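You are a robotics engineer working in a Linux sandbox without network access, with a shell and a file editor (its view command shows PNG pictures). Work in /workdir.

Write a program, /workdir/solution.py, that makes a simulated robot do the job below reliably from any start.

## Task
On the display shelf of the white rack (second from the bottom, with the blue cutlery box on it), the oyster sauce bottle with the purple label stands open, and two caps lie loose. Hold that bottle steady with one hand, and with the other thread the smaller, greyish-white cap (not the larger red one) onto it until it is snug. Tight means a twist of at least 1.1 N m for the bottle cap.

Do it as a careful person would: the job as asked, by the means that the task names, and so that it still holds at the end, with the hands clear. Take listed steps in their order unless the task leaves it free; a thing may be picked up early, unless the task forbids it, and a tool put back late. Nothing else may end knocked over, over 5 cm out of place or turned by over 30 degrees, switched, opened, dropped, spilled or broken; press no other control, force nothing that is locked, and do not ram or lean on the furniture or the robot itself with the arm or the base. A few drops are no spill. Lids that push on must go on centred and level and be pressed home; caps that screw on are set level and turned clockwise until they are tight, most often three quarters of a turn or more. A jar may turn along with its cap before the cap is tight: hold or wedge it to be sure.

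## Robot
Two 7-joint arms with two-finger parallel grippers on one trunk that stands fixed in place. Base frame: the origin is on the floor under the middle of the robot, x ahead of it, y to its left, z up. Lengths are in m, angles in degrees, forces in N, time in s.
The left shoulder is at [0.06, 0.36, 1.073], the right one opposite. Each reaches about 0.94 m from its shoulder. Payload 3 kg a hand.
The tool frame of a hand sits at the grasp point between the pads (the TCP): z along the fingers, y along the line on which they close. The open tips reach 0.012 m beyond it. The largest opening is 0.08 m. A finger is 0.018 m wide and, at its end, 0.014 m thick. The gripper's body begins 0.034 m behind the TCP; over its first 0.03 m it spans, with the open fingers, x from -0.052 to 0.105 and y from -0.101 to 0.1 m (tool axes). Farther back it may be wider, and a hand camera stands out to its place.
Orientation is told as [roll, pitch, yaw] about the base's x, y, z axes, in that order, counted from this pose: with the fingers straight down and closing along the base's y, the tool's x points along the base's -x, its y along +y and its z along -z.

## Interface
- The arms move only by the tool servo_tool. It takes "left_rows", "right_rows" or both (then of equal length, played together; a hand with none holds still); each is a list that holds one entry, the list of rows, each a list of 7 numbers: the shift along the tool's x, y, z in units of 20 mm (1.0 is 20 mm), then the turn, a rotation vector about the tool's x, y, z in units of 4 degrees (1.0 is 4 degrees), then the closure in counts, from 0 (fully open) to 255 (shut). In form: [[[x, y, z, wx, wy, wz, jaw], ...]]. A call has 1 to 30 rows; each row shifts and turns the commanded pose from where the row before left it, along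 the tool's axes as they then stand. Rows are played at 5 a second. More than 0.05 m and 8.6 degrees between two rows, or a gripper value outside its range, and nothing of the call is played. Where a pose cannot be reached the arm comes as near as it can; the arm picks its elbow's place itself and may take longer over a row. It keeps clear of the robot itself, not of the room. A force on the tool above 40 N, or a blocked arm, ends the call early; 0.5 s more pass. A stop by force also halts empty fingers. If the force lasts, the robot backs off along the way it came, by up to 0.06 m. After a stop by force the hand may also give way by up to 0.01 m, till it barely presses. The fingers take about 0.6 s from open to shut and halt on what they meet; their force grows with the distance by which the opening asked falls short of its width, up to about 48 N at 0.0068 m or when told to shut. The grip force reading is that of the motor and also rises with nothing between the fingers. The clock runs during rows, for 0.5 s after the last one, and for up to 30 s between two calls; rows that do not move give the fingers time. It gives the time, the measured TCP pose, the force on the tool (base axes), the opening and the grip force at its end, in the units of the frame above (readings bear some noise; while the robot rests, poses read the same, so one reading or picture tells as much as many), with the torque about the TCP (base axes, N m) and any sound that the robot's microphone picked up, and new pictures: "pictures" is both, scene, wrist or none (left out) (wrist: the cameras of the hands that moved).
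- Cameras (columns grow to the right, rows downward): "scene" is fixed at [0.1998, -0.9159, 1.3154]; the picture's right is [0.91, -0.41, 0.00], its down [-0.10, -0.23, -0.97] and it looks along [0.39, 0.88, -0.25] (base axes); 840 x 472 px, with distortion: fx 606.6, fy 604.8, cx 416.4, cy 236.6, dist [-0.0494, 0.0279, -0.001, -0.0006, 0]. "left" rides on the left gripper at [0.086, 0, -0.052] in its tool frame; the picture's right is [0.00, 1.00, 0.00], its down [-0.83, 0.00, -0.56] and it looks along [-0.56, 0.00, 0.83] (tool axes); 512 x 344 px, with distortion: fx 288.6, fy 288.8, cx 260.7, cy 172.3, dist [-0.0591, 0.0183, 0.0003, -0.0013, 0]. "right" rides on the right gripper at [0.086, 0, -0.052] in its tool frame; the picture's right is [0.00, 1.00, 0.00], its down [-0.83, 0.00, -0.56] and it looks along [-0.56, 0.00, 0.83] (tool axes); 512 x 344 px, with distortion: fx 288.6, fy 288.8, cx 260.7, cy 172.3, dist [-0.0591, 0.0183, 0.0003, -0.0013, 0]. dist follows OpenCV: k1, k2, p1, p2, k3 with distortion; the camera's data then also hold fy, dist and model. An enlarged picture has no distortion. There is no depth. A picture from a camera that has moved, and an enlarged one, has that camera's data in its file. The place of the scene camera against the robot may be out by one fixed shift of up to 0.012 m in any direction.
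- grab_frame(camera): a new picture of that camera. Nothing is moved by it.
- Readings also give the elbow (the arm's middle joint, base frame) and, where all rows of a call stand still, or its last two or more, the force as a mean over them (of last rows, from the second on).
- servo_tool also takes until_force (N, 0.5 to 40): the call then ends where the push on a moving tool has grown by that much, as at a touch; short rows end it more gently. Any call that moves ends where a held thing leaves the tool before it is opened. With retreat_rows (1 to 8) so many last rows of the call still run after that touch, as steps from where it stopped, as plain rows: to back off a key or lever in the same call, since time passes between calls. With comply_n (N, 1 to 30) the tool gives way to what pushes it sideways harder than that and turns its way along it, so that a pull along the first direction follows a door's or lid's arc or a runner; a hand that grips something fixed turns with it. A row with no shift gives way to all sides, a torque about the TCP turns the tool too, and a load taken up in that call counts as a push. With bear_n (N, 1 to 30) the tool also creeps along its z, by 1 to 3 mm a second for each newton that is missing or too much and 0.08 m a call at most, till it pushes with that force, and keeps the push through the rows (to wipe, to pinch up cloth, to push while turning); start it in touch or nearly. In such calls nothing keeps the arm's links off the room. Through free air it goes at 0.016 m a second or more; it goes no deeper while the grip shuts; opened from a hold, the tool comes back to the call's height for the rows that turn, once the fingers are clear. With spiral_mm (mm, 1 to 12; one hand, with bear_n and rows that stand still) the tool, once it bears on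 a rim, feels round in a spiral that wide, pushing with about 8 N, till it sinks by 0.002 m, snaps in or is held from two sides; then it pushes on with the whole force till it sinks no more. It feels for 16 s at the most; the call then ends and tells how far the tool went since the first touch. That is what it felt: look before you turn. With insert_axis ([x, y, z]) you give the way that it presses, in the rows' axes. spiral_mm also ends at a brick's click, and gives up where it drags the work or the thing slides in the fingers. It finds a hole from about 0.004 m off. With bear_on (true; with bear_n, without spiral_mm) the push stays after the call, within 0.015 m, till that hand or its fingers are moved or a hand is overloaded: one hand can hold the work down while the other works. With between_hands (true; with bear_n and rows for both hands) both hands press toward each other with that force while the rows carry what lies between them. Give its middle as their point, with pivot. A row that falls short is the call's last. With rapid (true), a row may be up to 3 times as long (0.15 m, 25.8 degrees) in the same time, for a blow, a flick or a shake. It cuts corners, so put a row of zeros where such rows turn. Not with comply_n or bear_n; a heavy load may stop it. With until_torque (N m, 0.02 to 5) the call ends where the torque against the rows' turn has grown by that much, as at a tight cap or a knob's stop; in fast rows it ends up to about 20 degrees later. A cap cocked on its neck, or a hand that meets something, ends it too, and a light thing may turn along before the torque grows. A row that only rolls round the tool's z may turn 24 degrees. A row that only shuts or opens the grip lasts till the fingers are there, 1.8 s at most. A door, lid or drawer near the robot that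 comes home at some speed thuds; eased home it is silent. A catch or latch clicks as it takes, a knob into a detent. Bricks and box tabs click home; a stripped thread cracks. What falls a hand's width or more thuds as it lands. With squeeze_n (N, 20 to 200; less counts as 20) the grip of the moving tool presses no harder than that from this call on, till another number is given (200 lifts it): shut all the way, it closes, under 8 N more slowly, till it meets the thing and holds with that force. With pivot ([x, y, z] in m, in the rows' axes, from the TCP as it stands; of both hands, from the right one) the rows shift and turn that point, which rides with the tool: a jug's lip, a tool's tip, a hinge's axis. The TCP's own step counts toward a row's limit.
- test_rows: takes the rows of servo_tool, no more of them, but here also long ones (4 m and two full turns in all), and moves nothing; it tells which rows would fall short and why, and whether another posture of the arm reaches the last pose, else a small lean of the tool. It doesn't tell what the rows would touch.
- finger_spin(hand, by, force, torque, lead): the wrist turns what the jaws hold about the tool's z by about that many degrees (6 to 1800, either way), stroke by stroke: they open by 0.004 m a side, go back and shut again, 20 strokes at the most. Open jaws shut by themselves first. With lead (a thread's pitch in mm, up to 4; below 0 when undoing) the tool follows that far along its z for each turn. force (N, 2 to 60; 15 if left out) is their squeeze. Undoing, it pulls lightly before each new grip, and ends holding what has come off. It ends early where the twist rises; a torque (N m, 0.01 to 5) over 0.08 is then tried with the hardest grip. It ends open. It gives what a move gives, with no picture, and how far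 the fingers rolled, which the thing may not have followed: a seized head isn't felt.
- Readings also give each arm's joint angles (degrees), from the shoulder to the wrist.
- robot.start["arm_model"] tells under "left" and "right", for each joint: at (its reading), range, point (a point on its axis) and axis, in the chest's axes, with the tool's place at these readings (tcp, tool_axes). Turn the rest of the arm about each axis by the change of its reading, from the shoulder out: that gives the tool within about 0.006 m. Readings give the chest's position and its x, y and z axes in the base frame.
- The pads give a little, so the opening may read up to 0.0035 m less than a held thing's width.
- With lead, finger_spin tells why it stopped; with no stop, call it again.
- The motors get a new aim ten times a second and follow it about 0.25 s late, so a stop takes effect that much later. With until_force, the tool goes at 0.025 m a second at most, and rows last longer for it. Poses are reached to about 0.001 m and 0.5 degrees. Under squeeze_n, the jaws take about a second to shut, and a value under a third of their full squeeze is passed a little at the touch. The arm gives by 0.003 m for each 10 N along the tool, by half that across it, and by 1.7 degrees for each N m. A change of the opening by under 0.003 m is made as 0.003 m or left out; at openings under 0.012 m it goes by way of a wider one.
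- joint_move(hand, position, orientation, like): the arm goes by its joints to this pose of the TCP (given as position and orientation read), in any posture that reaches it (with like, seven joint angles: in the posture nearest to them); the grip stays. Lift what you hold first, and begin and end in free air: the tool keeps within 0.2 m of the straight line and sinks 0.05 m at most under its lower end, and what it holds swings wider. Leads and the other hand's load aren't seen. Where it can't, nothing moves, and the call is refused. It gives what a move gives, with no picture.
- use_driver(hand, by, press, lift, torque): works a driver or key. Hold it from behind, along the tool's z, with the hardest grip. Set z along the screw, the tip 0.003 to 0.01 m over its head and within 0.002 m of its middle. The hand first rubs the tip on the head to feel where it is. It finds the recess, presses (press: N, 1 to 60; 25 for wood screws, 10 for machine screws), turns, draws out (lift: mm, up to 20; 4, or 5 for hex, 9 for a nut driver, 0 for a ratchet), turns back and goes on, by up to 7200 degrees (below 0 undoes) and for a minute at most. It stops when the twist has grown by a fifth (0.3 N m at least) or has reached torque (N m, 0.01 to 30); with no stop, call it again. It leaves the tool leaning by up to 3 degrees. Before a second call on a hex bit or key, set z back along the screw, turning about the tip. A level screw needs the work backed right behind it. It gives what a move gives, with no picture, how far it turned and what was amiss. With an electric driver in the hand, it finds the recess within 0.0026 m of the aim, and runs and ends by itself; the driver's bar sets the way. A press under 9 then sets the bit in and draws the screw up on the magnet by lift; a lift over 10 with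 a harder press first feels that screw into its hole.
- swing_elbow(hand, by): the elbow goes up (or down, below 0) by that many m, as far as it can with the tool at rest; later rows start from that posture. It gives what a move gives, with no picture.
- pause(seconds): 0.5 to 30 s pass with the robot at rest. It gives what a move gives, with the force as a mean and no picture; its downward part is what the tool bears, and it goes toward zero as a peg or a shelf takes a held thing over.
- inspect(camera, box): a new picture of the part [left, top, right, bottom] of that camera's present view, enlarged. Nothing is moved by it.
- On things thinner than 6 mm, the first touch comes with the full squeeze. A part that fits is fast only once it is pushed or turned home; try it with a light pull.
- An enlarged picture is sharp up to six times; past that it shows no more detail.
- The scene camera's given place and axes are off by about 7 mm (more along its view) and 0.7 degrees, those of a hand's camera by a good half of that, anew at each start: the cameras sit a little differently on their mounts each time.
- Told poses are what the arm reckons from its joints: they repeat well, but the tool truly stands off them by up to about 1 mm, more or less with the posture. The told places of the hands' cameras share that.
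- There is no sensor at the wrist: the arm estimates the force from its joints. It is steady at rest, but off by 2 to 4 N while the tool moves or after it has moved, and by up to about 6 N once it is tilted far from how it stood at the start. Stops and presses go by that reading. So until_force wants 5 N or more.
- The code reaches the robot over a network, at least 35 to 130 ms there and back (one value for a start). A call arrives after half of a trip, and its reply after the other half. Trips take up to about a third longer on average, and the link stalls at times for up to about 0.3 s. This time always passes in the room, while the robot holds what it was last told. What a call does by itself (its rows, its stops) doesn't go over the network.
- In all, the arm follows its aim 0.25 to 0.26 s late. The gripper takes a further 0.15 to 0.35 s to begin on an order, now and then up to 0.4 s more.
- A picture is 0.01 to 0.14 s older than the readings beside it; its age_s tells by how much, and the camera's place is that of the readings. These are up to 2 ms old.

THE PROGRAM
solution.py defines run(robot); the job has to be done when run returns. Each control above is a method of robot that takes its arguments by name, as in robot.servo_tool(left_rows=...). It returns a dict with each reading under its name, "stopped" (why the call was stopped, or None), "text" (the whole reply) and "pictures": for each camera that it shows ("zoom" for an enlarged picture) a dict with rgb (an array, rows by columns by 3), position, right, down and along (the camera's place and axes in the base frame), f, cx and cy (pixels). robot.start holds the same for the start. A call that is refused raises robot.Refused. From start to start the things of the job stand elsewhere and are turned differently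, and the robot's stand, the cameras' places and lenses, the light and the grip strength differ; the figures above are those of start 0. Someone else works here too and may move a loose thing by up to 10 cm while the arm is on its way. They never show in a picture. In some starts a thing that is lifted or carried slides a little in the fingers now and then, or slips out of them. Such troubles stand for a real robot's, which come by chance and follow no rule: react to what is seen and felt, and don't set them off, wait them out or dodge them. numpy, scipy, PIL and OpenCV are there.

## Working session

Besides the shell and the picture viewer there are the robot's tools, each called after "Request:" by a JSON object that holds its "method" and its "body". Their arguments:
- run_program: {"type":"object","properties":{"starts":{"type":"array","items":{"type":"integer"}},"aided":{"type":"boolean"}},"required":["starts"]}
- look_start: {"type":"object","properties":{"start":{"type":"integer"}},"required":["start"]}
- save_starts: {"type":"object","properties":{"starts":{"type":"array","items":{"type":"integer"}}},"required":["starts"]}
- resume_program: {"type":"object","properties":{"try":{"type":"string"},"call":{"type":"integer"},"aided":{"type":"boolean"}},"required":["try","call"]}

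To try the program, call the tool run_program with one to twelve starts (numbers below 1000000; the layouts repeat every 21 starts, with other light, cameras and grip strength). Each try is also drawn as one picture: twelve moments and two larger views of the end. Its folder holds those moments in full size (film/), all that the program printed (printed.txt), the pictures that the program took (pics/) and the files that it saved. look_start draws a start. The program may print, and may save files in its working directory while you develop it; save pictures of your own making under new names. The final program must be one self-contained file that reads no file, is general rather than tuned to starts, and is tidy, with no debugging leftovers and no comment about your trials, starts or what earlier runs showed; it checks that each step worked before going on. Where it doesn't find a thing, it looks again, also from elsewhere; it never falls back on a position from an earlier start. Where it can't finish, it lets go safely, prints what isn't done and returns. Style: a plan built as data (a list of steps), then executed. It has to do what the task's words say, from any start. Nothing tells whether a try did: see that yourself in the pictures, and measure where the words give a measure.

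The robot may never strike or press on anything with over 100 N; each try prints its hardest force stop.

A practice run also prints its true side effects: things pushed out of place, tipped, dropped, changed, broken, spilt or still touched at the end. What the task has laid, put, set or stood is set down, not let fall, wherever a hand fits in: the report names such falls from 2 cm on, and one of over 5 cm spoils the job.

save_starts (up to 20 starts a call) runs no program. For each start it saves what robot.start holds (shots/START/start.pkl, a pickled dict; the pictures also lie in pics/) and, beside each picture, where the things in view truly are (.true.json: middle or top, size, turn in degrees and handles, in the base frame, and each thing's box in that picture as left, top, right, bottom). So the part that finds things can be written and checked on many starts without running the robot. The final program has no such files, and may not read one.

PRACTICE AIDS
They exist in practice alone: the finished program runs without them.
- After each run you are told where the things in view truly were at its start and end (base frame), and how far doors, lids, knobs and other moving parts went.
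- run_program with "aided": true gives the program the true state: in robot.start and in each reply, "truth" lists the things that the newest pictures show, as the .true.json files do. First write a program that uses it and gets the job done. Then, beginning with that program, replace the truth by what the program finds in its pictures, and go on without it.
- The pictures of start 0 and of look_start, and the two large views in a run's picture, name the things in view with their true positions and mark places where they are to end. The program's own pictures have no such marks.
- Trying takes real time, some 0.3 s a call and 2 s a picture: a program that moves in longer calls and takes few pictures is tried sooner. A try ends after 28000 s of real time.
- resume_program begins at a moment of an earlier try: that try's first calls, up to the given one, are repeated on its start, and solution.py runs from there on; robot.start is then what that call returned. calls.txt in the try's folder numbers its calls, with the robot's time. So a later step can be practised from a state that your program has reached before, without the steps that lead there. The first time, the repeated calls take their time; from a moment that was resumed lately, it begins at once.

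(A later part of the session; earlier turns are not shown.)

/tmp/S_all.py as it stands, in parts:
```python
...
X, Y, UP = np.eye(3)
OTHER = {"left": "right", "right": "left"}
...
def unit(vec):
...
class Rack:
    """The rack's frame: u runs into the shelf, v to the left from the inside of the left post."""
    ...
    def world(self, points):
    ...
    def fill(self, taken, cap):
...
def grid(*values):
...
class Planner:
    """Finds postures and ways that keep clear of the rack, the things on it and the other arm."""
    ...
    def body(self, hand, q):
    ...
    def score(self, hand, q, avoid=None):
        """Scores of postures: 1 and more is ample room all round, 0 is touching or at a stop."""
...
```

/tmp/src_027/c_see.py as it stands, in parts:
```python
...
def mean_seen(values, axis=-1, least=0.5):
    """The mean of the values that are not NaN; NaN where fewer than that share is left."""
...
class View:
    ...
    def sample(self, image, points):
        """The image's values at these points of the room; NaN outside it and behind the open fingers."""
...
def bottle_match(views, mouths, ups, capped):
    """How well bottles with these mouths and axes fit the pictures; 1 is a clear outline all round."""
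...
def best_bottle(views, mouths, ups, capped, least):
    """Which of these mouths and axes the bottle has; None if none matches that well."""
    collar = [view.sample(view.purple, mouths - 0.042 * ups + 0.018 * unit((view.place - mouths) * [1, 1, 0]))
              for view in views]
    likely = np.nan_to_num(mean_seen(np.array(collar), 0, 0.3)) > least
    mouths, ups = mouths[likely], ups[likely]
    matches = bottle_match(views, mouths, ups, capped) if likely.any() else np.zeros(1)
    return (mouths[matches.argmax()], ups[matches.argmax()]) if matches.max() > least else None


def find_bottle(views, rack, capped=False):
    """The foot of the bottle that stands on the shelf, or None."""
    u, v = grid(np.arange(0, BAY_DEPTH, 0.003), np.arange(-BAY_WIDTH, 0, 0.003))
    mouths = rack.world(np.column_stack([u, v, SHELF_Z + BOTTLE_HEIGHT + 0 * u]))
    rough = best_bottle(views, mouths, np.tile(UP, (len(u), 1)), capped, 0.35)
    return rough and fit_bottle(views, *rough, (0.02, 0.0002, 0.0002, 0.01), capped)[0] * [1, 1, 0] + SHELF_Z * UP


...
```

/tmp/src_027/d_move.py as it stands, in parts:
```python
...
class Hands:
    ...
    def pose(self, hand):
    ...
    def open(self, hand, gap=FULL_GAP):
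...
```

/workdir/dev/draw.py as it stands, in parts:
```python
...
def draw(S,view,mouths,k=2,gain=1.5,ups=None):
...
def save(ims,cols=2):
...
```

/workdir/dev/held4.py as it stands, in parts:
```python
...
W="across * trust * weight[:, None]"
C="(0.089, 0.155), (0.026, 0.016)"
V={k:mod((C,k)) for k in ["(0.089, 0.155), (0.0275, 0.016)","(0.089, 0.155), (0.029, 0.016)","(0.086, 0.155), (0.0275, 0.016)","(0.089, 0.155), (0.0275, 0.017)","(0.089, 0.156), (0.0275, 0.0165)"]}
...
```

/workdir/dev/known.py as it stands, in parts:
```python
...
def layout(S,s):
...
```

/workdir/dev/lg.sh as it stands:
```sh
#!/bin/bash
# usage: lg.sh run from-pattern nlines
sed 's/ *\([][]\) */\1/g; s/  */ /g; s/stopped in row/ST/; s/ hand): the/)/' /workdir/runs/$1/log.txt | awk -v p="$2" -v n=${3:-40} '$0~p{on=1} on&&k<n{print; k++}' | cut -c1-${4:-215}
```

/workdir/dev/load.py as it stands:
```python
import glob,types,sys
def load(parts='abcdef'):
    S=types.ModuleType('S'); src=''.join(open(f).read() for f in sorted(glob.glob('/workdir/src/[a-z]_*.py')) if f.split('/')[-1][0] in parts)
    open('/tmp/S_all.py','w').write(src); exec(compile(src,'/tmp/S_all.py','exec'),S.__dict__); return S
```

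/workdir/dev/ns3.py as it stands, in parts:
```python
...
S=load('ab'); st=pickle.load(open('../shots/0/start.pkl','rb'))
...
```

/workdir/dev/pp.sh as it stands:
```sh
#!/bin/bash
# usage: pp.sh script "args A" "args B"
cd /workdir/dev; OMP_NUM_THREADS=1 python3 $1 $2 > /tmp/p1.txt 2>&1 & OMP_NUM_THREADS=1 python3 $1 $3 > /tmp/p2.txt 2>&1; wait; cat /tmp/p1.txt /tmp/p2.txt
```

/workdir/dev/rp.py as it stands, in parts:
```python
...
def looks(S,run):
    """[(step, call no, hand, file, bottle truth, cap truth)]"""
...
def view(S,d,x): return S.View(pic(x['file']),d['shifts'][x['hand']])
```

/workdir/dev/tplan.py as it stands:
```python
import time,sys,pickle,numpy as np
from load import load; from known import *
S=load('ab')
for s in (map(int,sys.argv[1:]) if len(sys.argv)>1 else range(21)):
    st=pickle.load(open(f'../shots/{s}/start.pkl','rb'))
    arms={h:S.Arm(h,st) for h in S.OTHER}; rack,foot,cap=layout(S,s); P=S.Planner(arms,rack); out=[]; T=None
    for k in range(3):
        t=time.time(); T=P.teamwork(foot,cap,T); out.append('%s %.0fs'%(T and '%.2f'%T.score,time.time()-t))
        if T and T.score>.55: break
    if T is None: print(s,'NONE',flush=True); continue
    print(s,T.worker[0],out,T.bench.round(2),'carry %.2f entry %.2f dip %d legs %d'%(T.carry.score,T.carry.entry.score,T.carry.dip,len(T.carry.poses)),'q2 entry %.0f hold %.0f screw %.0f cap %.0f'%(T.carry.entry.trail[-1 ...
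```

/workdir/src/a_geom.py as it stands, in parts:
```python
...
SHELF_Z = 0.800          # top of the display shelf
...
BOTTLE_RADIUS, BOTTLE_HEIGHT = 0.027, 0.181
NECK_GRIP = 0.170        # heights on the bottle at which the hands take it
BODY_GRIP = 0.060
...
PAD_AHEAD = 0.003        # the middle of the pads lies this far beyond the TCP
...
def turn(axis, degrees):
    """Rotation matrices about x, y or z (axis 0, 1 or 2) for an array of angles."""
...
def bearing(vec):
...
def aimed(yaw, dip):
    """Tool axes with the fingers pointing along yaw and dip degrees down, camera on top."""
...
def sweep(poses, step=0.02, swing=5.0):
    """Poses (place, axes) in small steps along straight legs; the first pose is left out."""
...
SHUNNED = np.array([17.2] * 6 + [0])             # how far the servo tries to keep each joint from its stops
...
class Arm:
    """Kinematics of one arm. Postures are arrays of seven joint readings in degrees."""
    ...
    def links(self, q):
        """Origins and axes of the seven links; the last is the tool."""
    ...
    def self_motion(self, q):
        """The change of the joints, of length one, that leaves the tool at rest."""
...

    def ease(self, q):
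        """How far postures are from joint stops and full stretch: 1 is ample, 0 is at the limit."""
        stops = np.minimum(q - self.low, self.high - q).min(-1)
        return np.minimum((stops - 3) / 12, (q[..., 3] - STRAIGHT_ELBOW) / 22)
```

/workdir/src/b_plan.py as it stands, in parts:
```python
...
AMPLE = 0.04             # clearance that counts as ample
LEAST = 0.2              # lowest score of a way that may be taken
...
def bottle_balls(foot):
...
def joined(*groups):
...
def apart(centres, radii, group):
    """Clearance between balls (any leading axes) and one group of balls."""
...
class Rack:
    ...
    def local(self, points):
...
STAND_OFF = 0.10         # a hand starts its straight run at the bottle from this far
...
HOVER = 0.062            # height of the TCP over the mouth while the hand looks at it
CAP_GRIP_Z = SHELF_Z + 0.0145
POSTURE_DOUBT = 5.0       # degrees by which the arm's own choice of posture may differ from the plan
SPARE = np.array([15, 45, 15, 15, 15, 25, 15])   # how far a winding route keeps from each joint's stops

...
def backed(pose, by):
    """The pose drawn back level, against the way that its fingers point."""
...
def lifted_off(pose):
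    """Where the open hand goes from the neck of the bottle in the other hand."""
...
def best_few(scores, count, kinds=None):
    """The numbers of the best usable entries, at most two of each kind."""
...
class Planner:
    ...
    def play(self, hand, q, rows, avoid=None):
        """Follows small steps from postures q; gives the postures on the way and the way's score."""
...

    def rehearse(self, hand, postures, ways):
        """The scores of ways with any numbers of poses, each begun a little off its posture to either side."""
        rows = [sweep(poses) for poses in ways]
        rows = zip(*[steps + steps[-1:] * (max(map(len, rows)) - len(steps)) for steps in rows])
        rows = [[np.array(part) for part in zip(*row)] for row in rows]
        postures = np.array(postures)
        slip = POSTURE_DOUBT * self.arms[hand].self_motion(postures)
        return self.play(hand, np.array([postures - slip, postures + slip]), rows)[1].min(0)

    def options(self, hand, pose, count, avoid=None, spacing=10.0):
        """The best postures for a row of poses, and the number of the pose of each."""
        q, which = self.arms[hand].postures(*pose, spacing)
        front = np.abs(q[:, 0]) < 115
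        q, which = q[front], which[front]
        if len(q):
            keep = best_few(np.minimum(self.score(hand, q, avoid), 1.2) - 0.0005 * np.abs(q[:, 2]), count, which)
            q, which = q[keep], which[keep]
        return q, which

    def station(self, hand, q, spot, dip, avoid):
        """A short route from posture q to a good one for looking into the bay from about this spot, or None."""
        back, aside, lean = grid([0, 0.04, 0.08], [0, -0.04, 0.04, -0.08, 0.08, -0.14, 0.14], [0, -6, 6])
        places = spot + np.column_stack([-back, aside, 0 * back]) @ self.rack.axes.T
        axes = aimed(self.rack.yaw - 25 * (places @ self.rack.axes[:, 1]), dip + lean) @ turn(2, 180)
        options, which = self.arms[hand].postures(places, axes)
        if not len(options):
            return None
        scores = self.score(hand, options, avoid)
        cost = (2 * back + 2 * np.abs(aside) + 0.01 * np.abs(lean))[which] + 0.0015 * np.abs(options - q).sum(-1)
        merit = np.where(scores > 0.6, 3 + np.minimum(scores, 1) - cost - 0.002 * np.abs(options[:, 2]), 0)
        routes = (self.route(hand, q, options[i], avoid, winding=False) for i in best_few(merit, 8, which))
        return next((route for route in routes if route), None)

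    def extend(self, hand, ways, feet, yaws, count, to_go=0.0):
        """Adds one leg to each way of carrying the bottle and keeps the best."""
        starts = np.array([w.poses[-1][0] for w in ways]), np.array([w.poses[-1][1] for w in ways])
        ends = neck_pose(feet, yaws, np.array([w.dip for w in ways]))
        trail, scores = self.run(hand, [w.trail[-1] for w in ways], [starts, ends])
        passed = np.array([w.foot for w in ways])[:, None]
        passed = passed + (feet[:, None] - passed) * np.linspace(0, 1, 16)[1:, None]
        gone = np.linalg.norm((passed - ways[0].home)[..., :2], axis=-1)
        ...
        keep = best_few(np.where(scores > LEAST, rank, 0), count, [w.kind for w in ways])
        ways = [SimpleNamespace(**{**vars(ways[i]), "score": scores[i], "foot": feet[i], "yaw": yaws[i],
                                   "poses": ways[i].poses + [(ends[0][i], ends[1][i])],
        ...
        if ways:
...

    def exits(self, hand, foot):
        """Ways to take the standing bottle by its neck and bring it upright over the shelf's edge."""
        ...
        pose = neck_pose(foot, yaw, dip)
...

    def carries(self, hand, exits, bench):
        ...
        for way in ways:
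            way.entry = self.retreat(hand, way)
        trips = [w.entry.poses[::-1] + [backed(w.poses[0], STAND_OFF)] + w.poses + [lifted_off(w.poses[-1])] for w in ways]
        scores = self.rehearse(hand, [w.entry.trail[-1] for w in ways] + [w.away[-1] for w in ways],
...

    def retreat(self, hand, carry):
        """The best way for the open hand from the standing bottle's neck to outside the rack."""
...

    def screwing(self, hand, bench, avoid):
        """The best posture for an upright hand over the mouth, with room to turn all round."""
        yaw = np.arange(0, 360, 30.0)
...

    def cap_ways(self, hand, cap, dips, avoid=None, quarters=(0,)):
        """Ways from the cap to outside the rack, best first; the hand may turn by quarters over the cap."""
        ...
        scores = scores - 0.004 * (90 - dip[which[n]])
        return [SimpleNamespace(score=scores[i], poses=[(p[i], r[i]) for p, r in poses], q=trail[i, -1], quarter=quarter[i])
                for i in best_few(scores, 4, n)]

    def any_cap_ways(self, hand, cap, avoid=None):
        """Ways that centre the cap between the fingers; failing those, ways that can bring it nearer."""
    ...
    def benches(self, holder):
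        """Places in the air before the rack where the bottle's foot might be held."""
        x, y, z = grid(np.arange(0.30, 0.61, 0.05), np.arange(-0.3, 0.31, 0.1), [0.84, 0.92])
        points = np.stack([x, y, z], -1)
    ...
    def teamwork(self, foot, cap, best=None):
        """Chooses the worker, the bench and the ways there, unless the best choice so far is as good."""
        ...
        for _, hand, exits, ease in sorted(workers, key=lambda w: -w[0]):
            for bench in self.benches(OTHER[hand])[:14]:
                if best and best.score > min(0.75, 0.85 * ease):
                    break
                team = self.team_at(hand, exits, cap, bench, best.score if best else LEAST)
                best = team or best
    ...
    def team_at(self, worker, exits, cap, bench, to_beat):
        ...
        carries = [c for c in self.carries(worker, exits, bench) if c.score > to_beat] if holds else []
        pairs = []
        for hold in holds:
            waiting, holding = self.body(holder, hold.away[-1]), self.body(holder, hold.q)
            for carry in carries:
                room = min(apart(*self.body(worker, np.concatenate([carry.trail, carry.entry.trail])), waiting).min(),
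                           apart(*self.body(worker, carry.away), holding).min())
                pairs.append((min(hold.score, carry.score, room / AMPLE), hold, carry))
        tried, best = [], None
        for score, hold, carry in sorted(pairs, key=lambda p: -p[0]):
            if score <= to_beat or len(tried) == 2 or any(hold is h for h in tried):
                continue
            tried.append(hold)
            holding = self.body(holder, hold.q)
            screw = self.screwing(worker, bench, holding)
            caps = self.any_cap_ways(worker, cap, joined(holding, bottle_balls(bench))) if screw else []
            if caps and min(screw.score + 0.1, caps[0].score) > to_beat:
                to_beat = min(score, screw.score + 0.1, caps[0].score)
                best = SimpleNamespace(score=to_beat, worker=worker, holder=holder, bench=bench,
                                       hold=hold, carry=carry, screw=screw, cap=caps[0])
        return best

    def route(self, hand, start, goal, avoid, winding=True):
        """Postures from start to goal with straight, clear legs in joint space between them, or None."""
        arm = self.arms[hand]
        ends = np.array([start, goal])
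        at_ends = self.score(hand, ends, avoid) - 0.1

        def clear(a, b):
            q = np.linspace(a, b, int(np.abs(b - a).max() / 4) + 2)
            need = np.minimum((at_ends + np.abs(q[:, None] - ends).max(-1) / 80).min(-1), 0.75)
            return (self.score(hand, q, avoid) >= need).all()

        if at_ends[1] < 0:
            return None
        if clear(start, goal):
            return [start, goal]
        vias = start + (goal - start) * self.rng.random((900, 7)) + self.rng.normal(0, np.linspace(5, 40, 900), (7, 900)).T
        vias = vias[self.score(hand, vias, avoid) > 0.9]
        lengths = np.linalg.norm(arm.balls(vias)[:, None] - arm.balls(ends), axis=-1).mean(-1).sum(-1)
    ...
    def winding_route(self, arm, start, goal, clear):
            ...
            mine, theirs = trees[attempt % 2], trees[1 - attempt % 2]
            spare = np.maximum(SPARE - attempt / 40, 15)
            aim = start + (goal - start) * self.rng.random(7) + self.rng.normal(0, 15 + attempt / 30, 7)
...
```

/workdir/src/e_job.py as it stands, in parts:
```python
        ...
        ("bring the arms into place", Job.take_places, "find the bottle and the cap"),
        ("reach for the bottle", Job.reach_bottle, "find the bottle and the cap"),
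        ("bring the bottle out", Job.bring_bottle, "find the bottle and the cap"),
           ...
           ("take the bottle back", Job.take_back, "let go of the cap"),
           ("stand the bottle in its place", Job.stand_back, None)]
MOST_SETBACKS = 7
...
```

```bash
cd /workdir/dev; ./lg.sh 027_start57 "== bring the arms" 14 130; python3 - <<'E'
import pickle,numpy as np
from ns3 import calls,S,arms
np.set_printoptions(suppress=True,linewidth=220,precision=2)
T=pickle.load(open('../runs/027_start57/team1.pkl','rb')); d=pickle.load(open('../runs/027_start57/survey1.pkl','rb'))
rack=S.Rack(d['yaw'],0,0); rack.origin=d['origin']; rack.fill(np.unpackbits(d['taken'])[:np.prod(rack.GRID_SHAPE)].reshape(rack.GRID_SHAPE).astype(bool),d['cap']); P=S.Planner(arms,rack)
G={T.holder:T.hold.away[-1],T.worker:T.carry.entry.trail[-1]}
for h in G:
    o=S.OTHER[h]
    print(h,d['q'][h].round(),G[h].round(),'goal vs other now %.2f vs other goal %.2f; now vs other goal %.2f'%(P.score(h,G[h],P.body(o,d['q'][o])),P.score(h,G[h],P.body(o,G[o])),P.score(h,d['q'][h],P.body(o,G[o]))))
E
```

```text
== bring the arms into place
 37 t76 joint l[0.3815 0.5208 0.9265]gap 0.0800/0.0800 g0 F[-0.1 0.3 -0.6]Tz 0.03/-0.11 q7 47 sc 0.86 qdev 2 b ([0.792, -0.066, 0.
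 38 t78 joint l[0.3906 0.5693 0.9028]gap 0.0800/0.0800 g0 F[0.8 -1.1 -1.8]Tz 0.16/-0.11 q7 21 sc 0.89 qdev 0 b ([0.792, -0.066, 0.
 39 t79 joint l[0.3708 0.5964 0.8662]gap 0.0800/0.0800 g0 F[0.4 0.4 0.]Tz 0.04/-0.11 q7 -8 sc 0.87 qdev 2 b ([0.792, -0.066, 0.89]
 40 t80 joint l[0.3345 0.5907 0.8283]gap 0.0800/0.0800 g0 F[0.5 0. -0.6]Tz 0.05/-0.15 q7 -37 sc 1.01 qdev 0 b ([0.792, -0.066, 0.8
 41 t82 joint l[0.2976 0.5532 0.8074]gap 0.0800/0.0800 g0 F[1.3 0.4 -0.1]Tz 0.02/-0.16 q7 -65 sc 1.01 qdev 0 b ([0.792, -0.066, 0.
 42 t83 joint l[0.2739 0.4959 0.8133]gap 0.0800/0.0800 g0 F[1.3 1.9 0.3]Tz 0.09/-0.15 q7 -93 sc 1.13 qdev 2 b ([0.792, -0.066, 0.8
 43 t85 joint l[0.2769 0.4396 0.8474]gap 0.0800/0.0800 g0 F[0.7 0.2 0.7]Tz 0.00/-0.15 q7 -120 sc 1.36 qdev 3 b ([0.792, -0.066, 0.
 44 t86 joint l[0.3074 0.4025 0.9]gap 0.0800/0.0800 g0 F[1.6 -0.4 0.5]Tz -0.14/-0.14 q7 -148 sc 0.86 qdev 4 b ([0.792, -0.066, 0.8
 45 t88 joint r[0.3968 -0.4503 0.9295]gap 0.0800/0.0800 g0 F[-1.1 2.6 0.2]Tz -0.21/-0.17 q7 62 sc 1.26 qdev 3 b ([0.792, -0.066, 0
 46 t89 joint r[0.4438 -0.3659 0.9017]gap 0.0800/0.0800 g0 F[-1.4 -0.8 1.]Tz 0.00/-0.11 q7 49 sc 0.74 qdev 3 b ([0.792, -0.066, 0.
 47 t91 joint r[0.4666 -0.2406 0.8555]gap 0.0800/0.0800 g0 F[-1.3 0.8 -0.4]Tz -0.13/-0.18 q7 30 sc 1.23 qdev 3 b ([0.792, -0.066, 
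 48 t92 joint r[0.4228 -0.0773 0.8063]gap 0.0800/0.0800 g0 F[-1.4 1.7 -2.3]Tz -0.14/-0.15 q7 20 sc 0.78 qdev 1 b ([0.792, -0.066, 
 49 t94 joint r[0.3316 0.0784 0.7721]gap 0.0800/0.0800 g0 F[-1. 2.2 -2.5]Tz -0.23/-0.04 q7 4 sc 0.98 qdev 3 b ([0.792, -0.066, 0.8
left [  21.  -31.  -77.  163. -147.  -11.   78.] [  73.  -35. -125.  150.   25.   84. -151.] goal vs other now 0.85 vs other goal 0.85; now vs other goal 0.64
right [  22.  -31.  -79.  164. -142.  -11.   72.] [  -6.   90.   86.  114. -148.   32. -117.] goal vs other now 0.54 vs other goal 0.54; now vs other goal 0.58
```

```bash
cd /workdir/dev; cat > t16.py <<'E'
from held import *
from draw import draw
S=load('abc'); S2=load('abc')
src=open('/tmp/S_all.py').read().replace("(0.089, 0.155), (0.026, 0.016)","(0.089, 0.155), (0.0275, 0.0165)"); exec(src,S2.__dict__)
ims=[]; E=[]
for run in sorted(glob.glob('/workdir/runs/02[57]*')):
    try: d,L=looks(S,run.split('/')[-1])
    except Exception as e: continue
    if d is None: continue
    rack=S.Rack(d['yaw'],0,0); rack.origin=d['origin']
    for x in L:
        if ('reach for' in x['step'] or 'stand the' in x['step']) and x['b']:
            v=view(S,d,x); b=np.array(x['b'][0]); way=S.unit((b-v.place)*[1,1,0]); A=np.column_stack([way,np.cross(S.UP,way)]); cp='stand' in x['step']
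            r=[M.find_bottle([v],rack,cp) for M in (S,S2)]
            E.append([np.linalg.norm((b-v.place)[:2])]+[e for f in r for e in ((f-b)@A*1000 if f is not None else [np.nan]*2)])
            if r[0] is None and E[-1][0]<.22: print(run[-11:],x['call'],np.array(E[-1])); ims.append(draw(S,v,[b*[1,1,0]+[0,0,.981]],1))
E=np.array(E)
for lo,hi in((0,.1),(.1,.15),(.15,.2),(.2,.4)):
    k=(E[:,0]>=lo)&(E[:,0]<hi)
    if k.any(): print(lo,hi,k.sum(),'none',np.isnan(E[k]).sum(0)[[1,3]],'mean',np.nanmean(E[k,1:],0),'sd',np.nanstd(E[k,1:],0))
save(ims,3)
E
python3 t16.py
```

```text
025_start51 59 [0.2 nan nan nan nan]
025_start54 75 [0.2 nan nan nan nan]
027_start50 76 [0.1 nan nan nan nan]
027_start57 147 [0.2 nan nan nan nan]
0 0.1 15 none [1 1] mean [-0.6  0.1  0.1  0. ] sd [1.5 0.8 1.5 0.8]
0.1 0.15 32 none [0 0] mean [-0.7  0.1  0.7  0.1] sd [1.6 1.2 1.8 1.2]
0.15 0.2 22 none [1 1] mean [-0.6  0.2  1.1  0.2] sd [1.4 1.  1.4 1. ]
0.2 0.4 29 none [21 21] mean [-0.  -0.8  1.4 -0.7] sd [1.2 1.2 1.1 1.6]
```

View /workdir/dev/m.png

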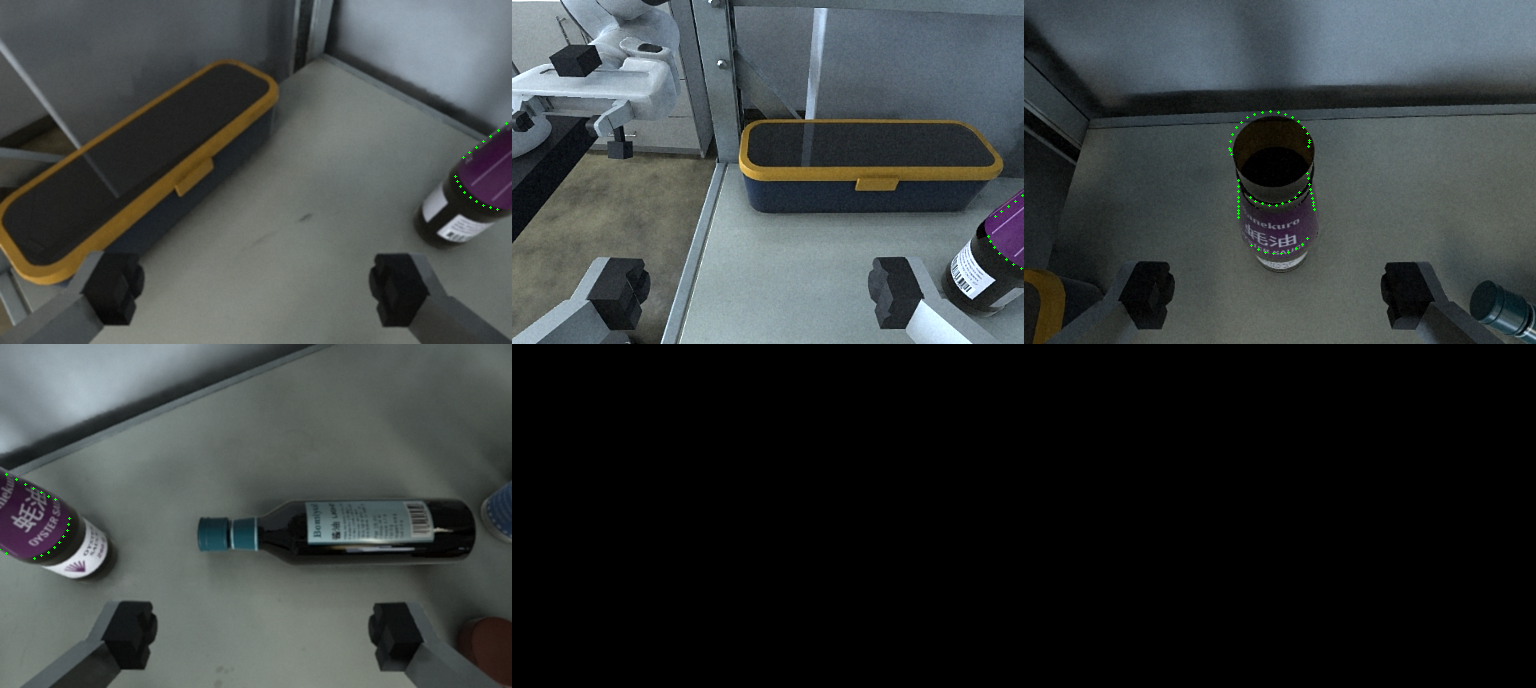

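```bash
cd /workdir && sed -i 's/(0.089, 0.155), (0.026, 0.016)/(0.089, 0.155), (0.0273, 0.0165)/' src/c_see.py && cd dev && cat > t17.py <<'E'
from held import *
S=load('abc'); np.set_printoptions(precision=2); E=[]
for run in sorted(glob.glob('/workdir/runs/02[57]*')):
    try: d,L=looks(S,run.split('/')[-1])
    except Exception as e: continue
    if d is None: continue
    rack=S.Rack(d['yaw'],0,0); rack.origin=d['origin']
    u,v_=S.grid(np.arange(0,.49,.003),np.arange(-1.12,0,.003)); M=rack.world(np.column_stack([u,v_,.981+0*u]))
    for x in L:
        if ('reach for' in x['step'] or 'stand the' in x['step']) and x['b']:
            v=view(S,d,x); b=np.array(x['b'][0]); cp='stand' in x['step']
            col=np.nan_to_num(v.sample(v.purple,M-.042*S.UP+.018*S.unit((v.place-M)*[1,1,0]))); k=col>.12
            if not k.any(): continue
            m=S.bottle_match([v],M[k],np.tile(S.UP,(k.sum(),1)),cp); near=np.linalg.norm((M[k]-b)[:,:2],axis=-1)
            t=np.where(near<.006,m,0).argmax()
            E.append((np.linalg.norm((b-v.place)[:2]),m[t]*(near[t]<.006),col[k][t],np.where(near>.022,m,0).max(),cp))
E=np.array(E); k=E[:,0]<.15
print(np.sort(E[k,1])[:8],np.sort(E[k,2])[:8],'false',np.sort(E[k,3])[-6:]); print('far: false tops',E[~k][np.argsort(-E[~k,3])[:8]][:,[0,1,3]]); print('margin',np.sort(E[k,1]-E[k,3])[:6])
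E
python3 t17.py
```

```text
[0.36 0.39 0.4  0.42 0.47 0.48 0.51 0.54] [0.23 0.26 0.28 0.28 0.3  0.38 0.4  0.47] false [0.34 0.34 0.35 0.36 0.36 0.38]
far: false tops [[0.2  0.93 0.54]
 [0.26 0.96 0.5 ]
 [0.19 0.95 0.49]
 [0.19 0.84 0.48]
 [0.21 0.94 0.47]
 [0.18 0.94 0.46]
 [0.18 0.9  0.45]
 [0.19 0.95 0.44]]
margin [0.27 0.28 0.29 0.29 0.31 0.32]
```

```bash
cd /workdir && python3 - <<'E'
p='src/c_see.py'; s=open(p).read()
s=s.replace("likely = np.nan_to_num(mean_seen(np.array(collar), 0, 0.3)) > least\n","likely = np.nan_to_num(mean_seen(np.array(collar), 0, 0.3)) > least / 2\n")
s=s.replace("np.tile(UP, (len(u), 1)), capped, 0.35)","np.tile(UP, (len(u), 1)), capped, 0.3)")
open(p,'w').write(s)
E
cd dev; sed -i 's/^src=open.*$//; s/if r\[0\] is None and E\[-1\]\[0\]<.22/if (r[0] is None and E[-1][0]<.16) or abs(E[-1][1])>5 or abs(E[-1][2])>5/; s/^save(ims,3)//' t16.py; python3 t16.py
```

```text
027_start50 169 [  0.2 -16.6   1.7 -16.6   1.7]
0 0.1 15 none [0 0] mean [-0.2 -0.1 -0.2 -0.1] sd [1.7 0.8 1.7 0.8]
0.1 0.15 32 none [0 0] mean [0.5 0.1 0.5 0.1] sd [1.7 1.2 1.7 1.2]
0.15 0.2 22 none [1 1] mean [0.9 0.3 0.9 0.3] sd [1.4 1.  1.4 1. ]
0.2 0.4 29 none [20 20] mean [-0.7 -0.4 -0.7 -0.4] sd [5.7 1.6 5.7 1.6]
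```

```bash
cd /workdir/dev; cat > moved.py <<'E'
import sys,glob,re,numpy as np
for f in sorted(glob.glob('/workdir/runs/'+sys.argv[1]+'/log.txt')):
    step=''; out=[]; last={}; rel={}
    for l in open(f):
        if l.startswith('=='): step=l[3:].strip(); continue
        m=re.match(r' *(\d+) t\d+ (\w+) (\w)(\{.*\})? \[(.*?)\] gap ([\d.]+)',l)
        if not m: continue
        p=np.array([float(x) for x in m[5].split()]); gap=float(m[6])
        for k,lo,hi in(('b',.029,.034),('c',.036,.039)):
            t=re.search(r' %s \(\[(.*?)\]'%k,l)
            if not t: continue
            c=np.array(eval(t[1]))
            if k=='c' and abs(c[2]-.831)<.002 and '90)' in l[t.start():]: continue
            if c[2]<(.895 if k=='b' else .81) and np.linalg.norm((c-p)[:2])>.05 and step in('find the rack','draw the hands back from the rack','find the bottle and the cap','bring the arms into place','reach for the bottle','find the cap','pick up the cap','bring the bottle out','hold the bottle steady'):
                if k in last and np.linalg.norm(c-last[k])>.006 and (k=='c' or 'bottle out' not in step): out.append('MOVED %s %s %s %.0fmm'%(k,m[1],step,1000*np.linalg.norm(c-last[k])))
                last[k]=c
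            held=(k=='b' and ('bottle out' in step or 'stand the' in step)) or (k=='c' and ('pick up' in step or 'upright' in step))
            if held and gap<.039 and np.linalg.norm(c-p)<.12:
                r=c[2]-p[2]
                if (k,step[:4]=='stan') in rel and abs(r-rel[k,step[:4]=='stan'])>.0022: out.append('slide %s %s %.0fmm'%(k,m[1],1000*(r-rel[k,step[:4]=='stan'])))
                rel[k,step[:4]=='stan']=r
    print(f.split('/')[-2],'; '.join(out))
E
python3 moved.py '0[12]*' | cut -c1-150
```

```text
019_start5 
020_start42 MOVED c 59 pick up the cap 87mm
020_start43 
020_start44 slide b 72 -3mm
020_start45 
020_start46 
020_start47 slide c 73 -2mm
021_start46 
022_start0 
023_start0 
024_start0 
025_start48 slide c 103 -3mm; slide c 279 3mm
025_start49 
025_start50 
025_start51 
025_start52 slide c 148 -3mm
025_start53 MOVED c 95 pick up the cap 64mm; slide c 124 -2mm
025_start54 
025_start55 slide c 97 -4mm; slide c 271 4mm
026_start50 
027_start50 slide c 215 -3mm
027_start51 slide b 73 -11mm
027_start56 
027_start57 MOVED b 173 find the bottle and the cap 888mm; MOVED b 174 find the bottle and the cap 21mm
027_start58 
027_start59 slide c 99 -3mm; slide c 259 3mm
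027_start60 
027_start61 
027_start62 MOVED c 92 pick up the cap 65mm
028_start20 
```

```bash
cd /workdir && python3 - <<'E'
p='src/b_plan.py'; s=open(p).read()
def rep(a,b,n=1):
    global s
    assert s.count(a)==n,(a,s.count(a)); s=s.replace(a,b)
def between(a,b,new):
    global s
    i=s.index(a); j=s.index(b,i); s=s[:i]+new+s[j:]
rep("POSTURE_DOUBT = 5.0       # degrees by which the arm's own choice of posture may differ from the plan",
    "POSTURE_DOUBT = 5.0      # degrees by which the arm's own choice of posture may differ from the plan")
between("    def rehearse(self","    def options(self",'''    def rehearse(self, hand, postures, ways, avoid=None):
        """The scores of ways with any numbers of poses, each begun a little off its posture to either side."""
        rows = [sweep(poses) for poses in ways]
        rows = zip(*[steps + steps[-1:] * (max(map(len, rows)) - len(steps)) for steps in rows])
        rows = [[np.array(part) for part in zip(*row)] for row in rows]
        postures = np.array(postures)
        off = POSTURE_DOUBT * self.arms[hand].self_motion(postures)
        return self.play(hand, np.array([postures - off, postures + off]), rows, avoid)[1].min(0)

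    def reversible(self, hand, ways, avoid=None):
        """Those of the ways that the arm can also go backward, with the worse of the two scores."""
        if ways:
            back = self.rehearse(hand, [w.trail[-1] for w in ways], [w.poses[::-1] for w in ways], avoid)
            for way, score in zip(ways, back):
                way.score = min(way.score, score)
        return sorted((way for way in ways if way.score > LEAST), key=lambda way: -way.score)

    def elbow_swing(self, hand, q, poses):
        """How far to raise the elbow before the tool goes on from the first of the poses, and that way's score."""
        arm = self.arms[hand]
        swings, motion = np.array([0, -6, 6, -12, 12, -20, 20]), arm.self_motion(q)
        scores = self.run(hand, q + swings[:, None] * motion, poses[:1] + poses)[1]
        best = (np.minimum(scores, 0.4) - 0.005 * np.abs(swings)).argmax()
        low, high = arm.links([q, q + motion])[0][:, 2, 2]
        return swings[best] * (high - low), scores[best]

''')
between("        ways = [SimpleNamespace(**{**vars(ways[i])","    def exits(self",'''        return self.reversible(hand, [SimpleNamespace(**{
            **vars(ways[i]), "score": scores[i], "foot": feet[i], "yaw": yaws[i],
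            "poses": ways[i].poses + [(ends[0][i], ends[1][i])],
            "trail": np.concatenate([ways[i].trail, trail[i, 1:]])}) for i in keep])

''')
rep("            way.entry = self.retreat(hand, way)\n","            way.entry = self.retreat(hand, way.trail[0], way.poses[0], way.poses[3:])\n")
rep("trips = [w.entry.poses[::-1] + [backed(w.poses[0], STAND_OFF)] + w.poses + [lifted_off(w.poses[-1])] for w in ways]","trips = [w.entry.poses[::-1] + w.poses + [lifted_off(w.poses[-1])] for w in ways]")
between("    def retreat(self","    def screwing(self",'''    def retreat(self, hand, q, grip, known):
        """The best way for the open hand from the standing bottle's neck to outside the rack.

        It goes straight back, or joins a known way out.
        """
        clear = backed(grip, STAND_OFF)
        first, near = self.run(hand, q, [grip, clear])
        depth = (self.rack.local(clear[0])[0] + 0.08) / np.cos(np.radians(bearing(grip[1][:, 2]) - self.rack.yaw))
        known = [pose for pose in known if (pose[0] - clear[0]) @ grip[1][:, 2] < 0.03]
        ways = []
        for poses in [[backed(clear, np.clip(depth, 0.04, 0.6))]] + [known[k:] for k in range(len(known))]:
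            trail, score = self.run(hand, first[-1], [clear] + poses, bottle_balls(grip[0] * [1, 1, 0] + SHELF_Z * UP))
            ways.append(SimpleNamespace(score=min(score, near, 0.9), poses=[clear] + poses, trail=trail))
        return max(ways, key=lambda way: way.score - 0.03 * len(way.poses))

    def holds(self, hand, bench):
        """Ways for a level hand between the bottle's body at the bench and a place to wait, best first."""
        arm = self.arms[hand]
        yaw = bearing(bench - arm.shoulder) + arm.mirror * np.arange(10, 91, 10)
        axes = aimed(yaw, 0 * yaw) @ turn(2, 180)
        place = bench + BODY_GRIP * UP - PAD_AHEAD * axes[..., 2]
        q, which = self.options(hand, (place, axes), 18)
        if not len(q):
            return []
        poses = [(place[which], axes[which]), backed((place[which], axes[which]), STAND_OFF)]
        trail, scores = self.run(hand, q, poses)
        return self.reversible(hand, [SimpleNamespace(score=scores[i], poses=[(p[i], r[i]) for p, r in poses], trail=trail[i])
                                      for i in best_few(scores, 10, which)])[:6]

''')
between('''        """The best posture for an upright hand over the mouth''',"    def cap_ways(self",'''        """Postures for an upright hand over the mouth, with room to turn all round; best first."""
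        yaw = np.arange(0, 360, 30.0)
        place = np.tile(bench + (BOTTLE_HEIGHT + HOVER) * UP, (len(yaw), 1))
        axes = aimed(yaw, 90 + 0 * yaw)
        q, which = self.options(hand, (place, axes), 24, avoid)
        if not len(q):
            return []
        trail, scores = self.run(hand, q, [(place[which], axes[which]), (place[which] - HOVER * UP, axes[which])], avoid)
        spun = np.repeat(trail[:, -1:], 12, 1)
        spun[..., 6] = np.linspace(-180, 90, 12)
        scores = np.minimum(scores, self.score(hand, spun, avoid).min(-1))
        merit = np.minimum(scores, 1) * (1 - 0.002 * np.abs(q[:, 2]) - 0.001 * np.abs(q[:, 6] + 45))
        return [SimpleNamespace(score=scores[i], q=q[i]) for i in best_few(merit, 4)]

''')
rep('''        return [SimpleNamespace(score=scores[i], poses=[(p[i], r[i]) for p, r in poses], q=trail[i, -1], quarter=quarter[i])
                for i in best_few(scores, 4, n)]
''','''        ways = [SimpleNamespace(score=scores[i], poses=[(p[i], r[i]) for p, r in poses], trail=trail[i], quarter=quarter[i])
                for i in best_few(scores, 8, n)]
        return self.reversible(hand, ways, avoid)[:4]
''')
rep("np.arange(0.30, 0.61, 0.05)","np.arange(0.30, 0.66, 0.05)")
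rep('''            for bench in self.benches(OTHER[hand])[:14]:
                if best and best.score > min(0.75, 0.85 * ease):
                    break
''','''            for tried, bench in enumerate(self.benches(OTHER[hand])[:30]):
                if best and best.score > min(0.75 - 0.015 * tried, 0.85 * ease):
                    break
''')
between("        pairs = []\n","    def route(self",'''        pairs = []
        for carry in carries:
            feet = np.array([place for place, _ in sweep(carry.poses)]) - NECK_GRIP * UP
            moving = self.body(worker, np.concatenate([carry.trail, carry.entry.trail]))
            for hold in holds:
                waiting, holding = self.body(holder, hold.trail[-1]), self.body(holder, hold.trail[0])
                room = min(apart(*moving, waiting).min(), apart(*bottle_balls(feet), waiting).min(),
                           apart(*self.body(holder, hold.trail), self.body(worker, carry.trail[-1])).min(),
                           apart(*self.body(worker, carry.away), holding).min())
                pairs.append((min(hold.score, carry.score, room / AMPLE), hold, carry))
        tried, best = [], None
        for score, hold, carry in sorted(pairs, key=lambda p: -p[0]):
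            if score <= to_beat or len(tried) == 3 or any(hold is h for h in tried):
                continue
            tried.append(hold)
            holding = self.body(holder, hold.trail[0])
            screws = [screw for screw in self.screwing(worker, bench, holding) if screw.score > to_beat]
            caps = self.any_cap_ways(worker, cap, joined(holding, bottle_balls(bench))) if screws else []
            if caps and caps[0].score > to_beat:
                to_beat = min(score, screws[0].score, caps[0].score)
                best = SimpleNamespace(score=to_beat, worker=worker, holder=holder, bench=bench, hold=hold, carry=carry)
        return best

''')
rep('''        at_ends = self.score(hand, ends, avoid) - 0.1

        def clear(a, b):
            q = np.linspace(a, b, int(np.abs(b - a).max() / 4) + 2)
            need = np.minimum((at_ends + np.abs(q[:, None] - ends).max(-1) / 80).min(-1), 0.75)
            return (self.score(hand, q, avoid) >= need).all()

        if at_ends[1] < 0:
            return None
''','''
        def rated(q):
            return np.minimum(self.score(hand, q, avoid), 0.75 + arm.leeway(q) / 12)

        def clear(a, b):
            q = np.linspace(a, b, int(np.abs(b - a).max() / 4) + 2)
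            need = np.minimum((at_ends + np.abs(q[:, None] - ends).max(-1) / 80).min(-1), 0.75)
            return (rated(q) >= need).all()

        at_ends = rated(ends) - 0.1
        if self.score(hand, goal, avoid) < 0.1:
            return None
''')
rep("vias = vias[self.score(hand, vias, avoid) > 0.9]","vias = vias[rated(vias) > 0.9]")
rep("SPARE = np.array([15, 45, 15, 15, 15, 25, 15])","SPARE = np.array([18, 45, 18, 18, 18, 25, 18])")
rep("np.maximum(SPARE - attempt / 40, 15)","np.maximum(SPARE - attempt / 40, 18)")
rep('''        merit = np.where(scores > 0.6, 3 + np.minimum(scores, 1) - cost - 0.002 * np.abs(options[:, 2]), 0)
''','''        cost += 0.002 * np.abs(options[:, 2]) + 0.03 * np.maximum(-self.arms[hand].leeway(options), 0)
        merit = np.where(scores > 0.6, 3 + np.minimum(scores, 1) - cost, 0)
''')
open(p,'w').write(s)
p='src/a_geom.py'; s=open(p).read()
rep('''    def ease(self, q):''','''    def leeway(self, q):
        """By how many degrees postures are clear of where the arm swings its elbow of itself."""
        return (np.minimum(q - self.low, self.high - q) - SHUNNED).min(-1)

    def ease(self, q):''')
open(p,'w').write(s)
open('dev/tplan.py','w').write('''import time,sys,pickle,numpy as np
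from load import load; from known import *
S=load('ab'); args=sys.argv[1:]
if args and args[0]=='back': S.lifted_off=lambda p:S.backed(p,.1); args=args[1:]
for s in (map(int,args) if args else range(21)):
    st=pickle.load(open(f'../shots/{s}/start.pkl','rb'))
    arms={h:S.Arm(h,st) for h in S.OTHER}; rack,foot,cap=layout(S,s); P=S.Planner(arms,rack); out=[]; T=None
    for k in range(3):
        t=time.time(); T=P.teamwork(foot,cap,T); out.append('%s %.0fs'%(T and '%.2f'%T.score,time.time()-t))
        if T and T.score>.5: break
    if T is None: print(s,'NONE',out,flush=True); continue
    w=T.worker; hb=P.body(T.holder,T.hold.trail[0]); av=S.joined(hb,S.bottle_balls(T.bench)); sc=P.screwing(w,T.bench,hb)[0]; c=P.any_cap_ways(w,cap,av)[0]
    t=time.time(); R=[P.route(w,a,b,av) for a,b in((T.carry.away[-1],c.trail[-1]),(c.trail[-1],sc.q),(sc.q,T.carry.away[-1]))]
    print(s,w[0],' '.join(out),T.bench.round(2),'carry %.2f dip %d legs %d hold %.2f screw %.2f cap %.2f q %d'%(T.carry.score,T.carry.dip,len(T.carry.poses),T.hold.score,sc.score,c.score,c.quarter),'routes',[r and len(r) for r in R],'%.0fs'%(time.time()-t),flush=True)
''')
E
dev/pp.sh tplan.py "9 18 14 15 2 8 10 19 6 12 13" "back 9 18 14 15 2 8 10 19 6 12 13"
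```

```text
9 r 0.66 9s [0.6  0.   0.92] carry 0.66 dip 30 legs 8 hold 1.15 screw 1.15 cap 0.78 q 90 routes [3, 3, 3] 0s
18 r None 4s 0.38 5s 0.38 15s [0.3  0.2  0.84] carry 0.38 dip 30 legs 10 hold 0.58 screw 0.95 cap 0.78 q 90 routes [3, 3, 3] 0s
14 r None 9s None 5s 0.44 9s [0.3  0.3  0.92] carry 0.44 dip 30 legs 10 hold 0.64 screw 0.45 cap 0.78 q 90 routes [2, 9, 6] 1s
15 l 0.36 23s 0.48 14s 0.52 8s [ 0.3  -0.3   0.92] carry 0.52 dip 30 legs 10 hold 0.96 screw 0.84 cap 0.78 q -90 routes [3, 3, 3] 0s
2 r 0.33 4s 0.33 1s 0.33 1s [0.55 0.   0.84] carry 0.59 dip 40 legs 5 hold 1.15 screw 1.15 cap 0.33 q 0 routes [3, 3, 2] 0s
8 l 0.66 4s [ 0.45 -0.1   0.84] carry 0.66 dip 30 legs 7 hold 1.15 screw 1.14 cap 0.78 q -90 routes [3, 2, 6] 0s
10 r 0.57 5s [0.35 0.1  0.84] carry 0.57 dip 20 legs 8 hold 0.74 screw 1.15 cap 0.78 q 90 routes [4, 3, 3] 0s
19 r 0.36 30s 0.46 38s 0.46 4s [0.35 0.1  0.92] carry 0.46 dip 0 legs 9 hold 1.11 screw 1.15 cap 0.78 q 90 routes [3, 3, 3] 0s
6 r 0.78 13s [0.3  0.3  0.84] carry 0.90 dip 20 legs 5 hold 0.83 screw 1.15 cap 0.78 q 90 routes [2, 2, 2] 0s
12 r 0.61 25s [0.3  0.2  0.84] carry 0.61 dip 0 legs 7 hold 0.71 screw 1.03 cap 0.78 q 90 routes [3, 2, 5] 1s
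13 r 0.69 5s [ 0.6  -0.1   0.84] carry 0.90 dip 10 legs 5 hold 1.15 screw 1.15 cap 0.69 q -90 routes [3, 3, 2] 0s
9 r 0.58 13s [0.6  0.   0.92] carry 0.58 dip 30 legs 8 hold 1.15 screw 1.15 cap 0.78 q 90 routes [2, 3, 3] 0s
18 r None 4s 0.38 5s 0.38 15s [0.3  0.2  0.84] carry 0.38 dip 30 legs 10 hold 0.58 screw 0.95 cap 0.78 q 90 routes [3, 3, 3] 0s
14 r 0.24 9s 0.24 5s 0.44 7s [0.3  0.3  0.92] carry 0.44 dip 30 legs 10 hold 0.64 screw 0.45 cap 0.78 q 90 routes [2, 9, 5] 1s
15 l 0.36 23s 0.48 14s 0.48 7s [ 0.3  -0.3   0.92] carry 0.48 dip 30 legs 8 hold 0.96 screw 0.84 cap 0.78 q -90 routes [2, 3, 3] 0s
2 r 0.33 4s 0.33 1s 0.33 1s [0.55 0.   0.84] carry 0.66 dip 40 legs 5 hold 1.15 screw 1.15 cap 0.33 q 0 routes [3, 3, 2] 0s
8 l 0.73 6s [0.45 0.   0.84] carry 0.73 dip 0 legs 8 hold 1.15 screw 1.15 cap 0.78 q -90 routes [2, 2, 3] 0s
10 r 0.57 5s [0.35 0.1  0.84] carry 0.57 dip 20 legs 8 hold 0.74 screw 1.15 cap 0.78 q 90 routes [3, 3, 3] 0s
19 r 0.36 30s 0.46 42s 0.46 3s [0.35 0.1  0.92] carry 0.46 dip 0 legs 9 hold 1.11 screw 1.15 cap 0.78 q 90 routes [3, 3, 12] 1s
6 r 0.76 15s [0.3  0.3  0.84] carry 0.90 dip 20 legs 5 hold 0.83 screw 1.15 cap 0.78 q 90 routes [2, 2, 3] 0s
12 r 0.67 20s [0.35 0.1  0.84] carry 0.67 dip 0 legs 7 hold 0.73 screw 1.15 cap 0.78 q 90 routes [3, 2, 3] 0s
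13 r 0.69 5s [ 0.6  -0.1   0.84] carry 0.90 dip 10 legs 5 hold 1.15 screw 1.15 cap 0.69 q -90 routes [2, 3, 3] 0s
```

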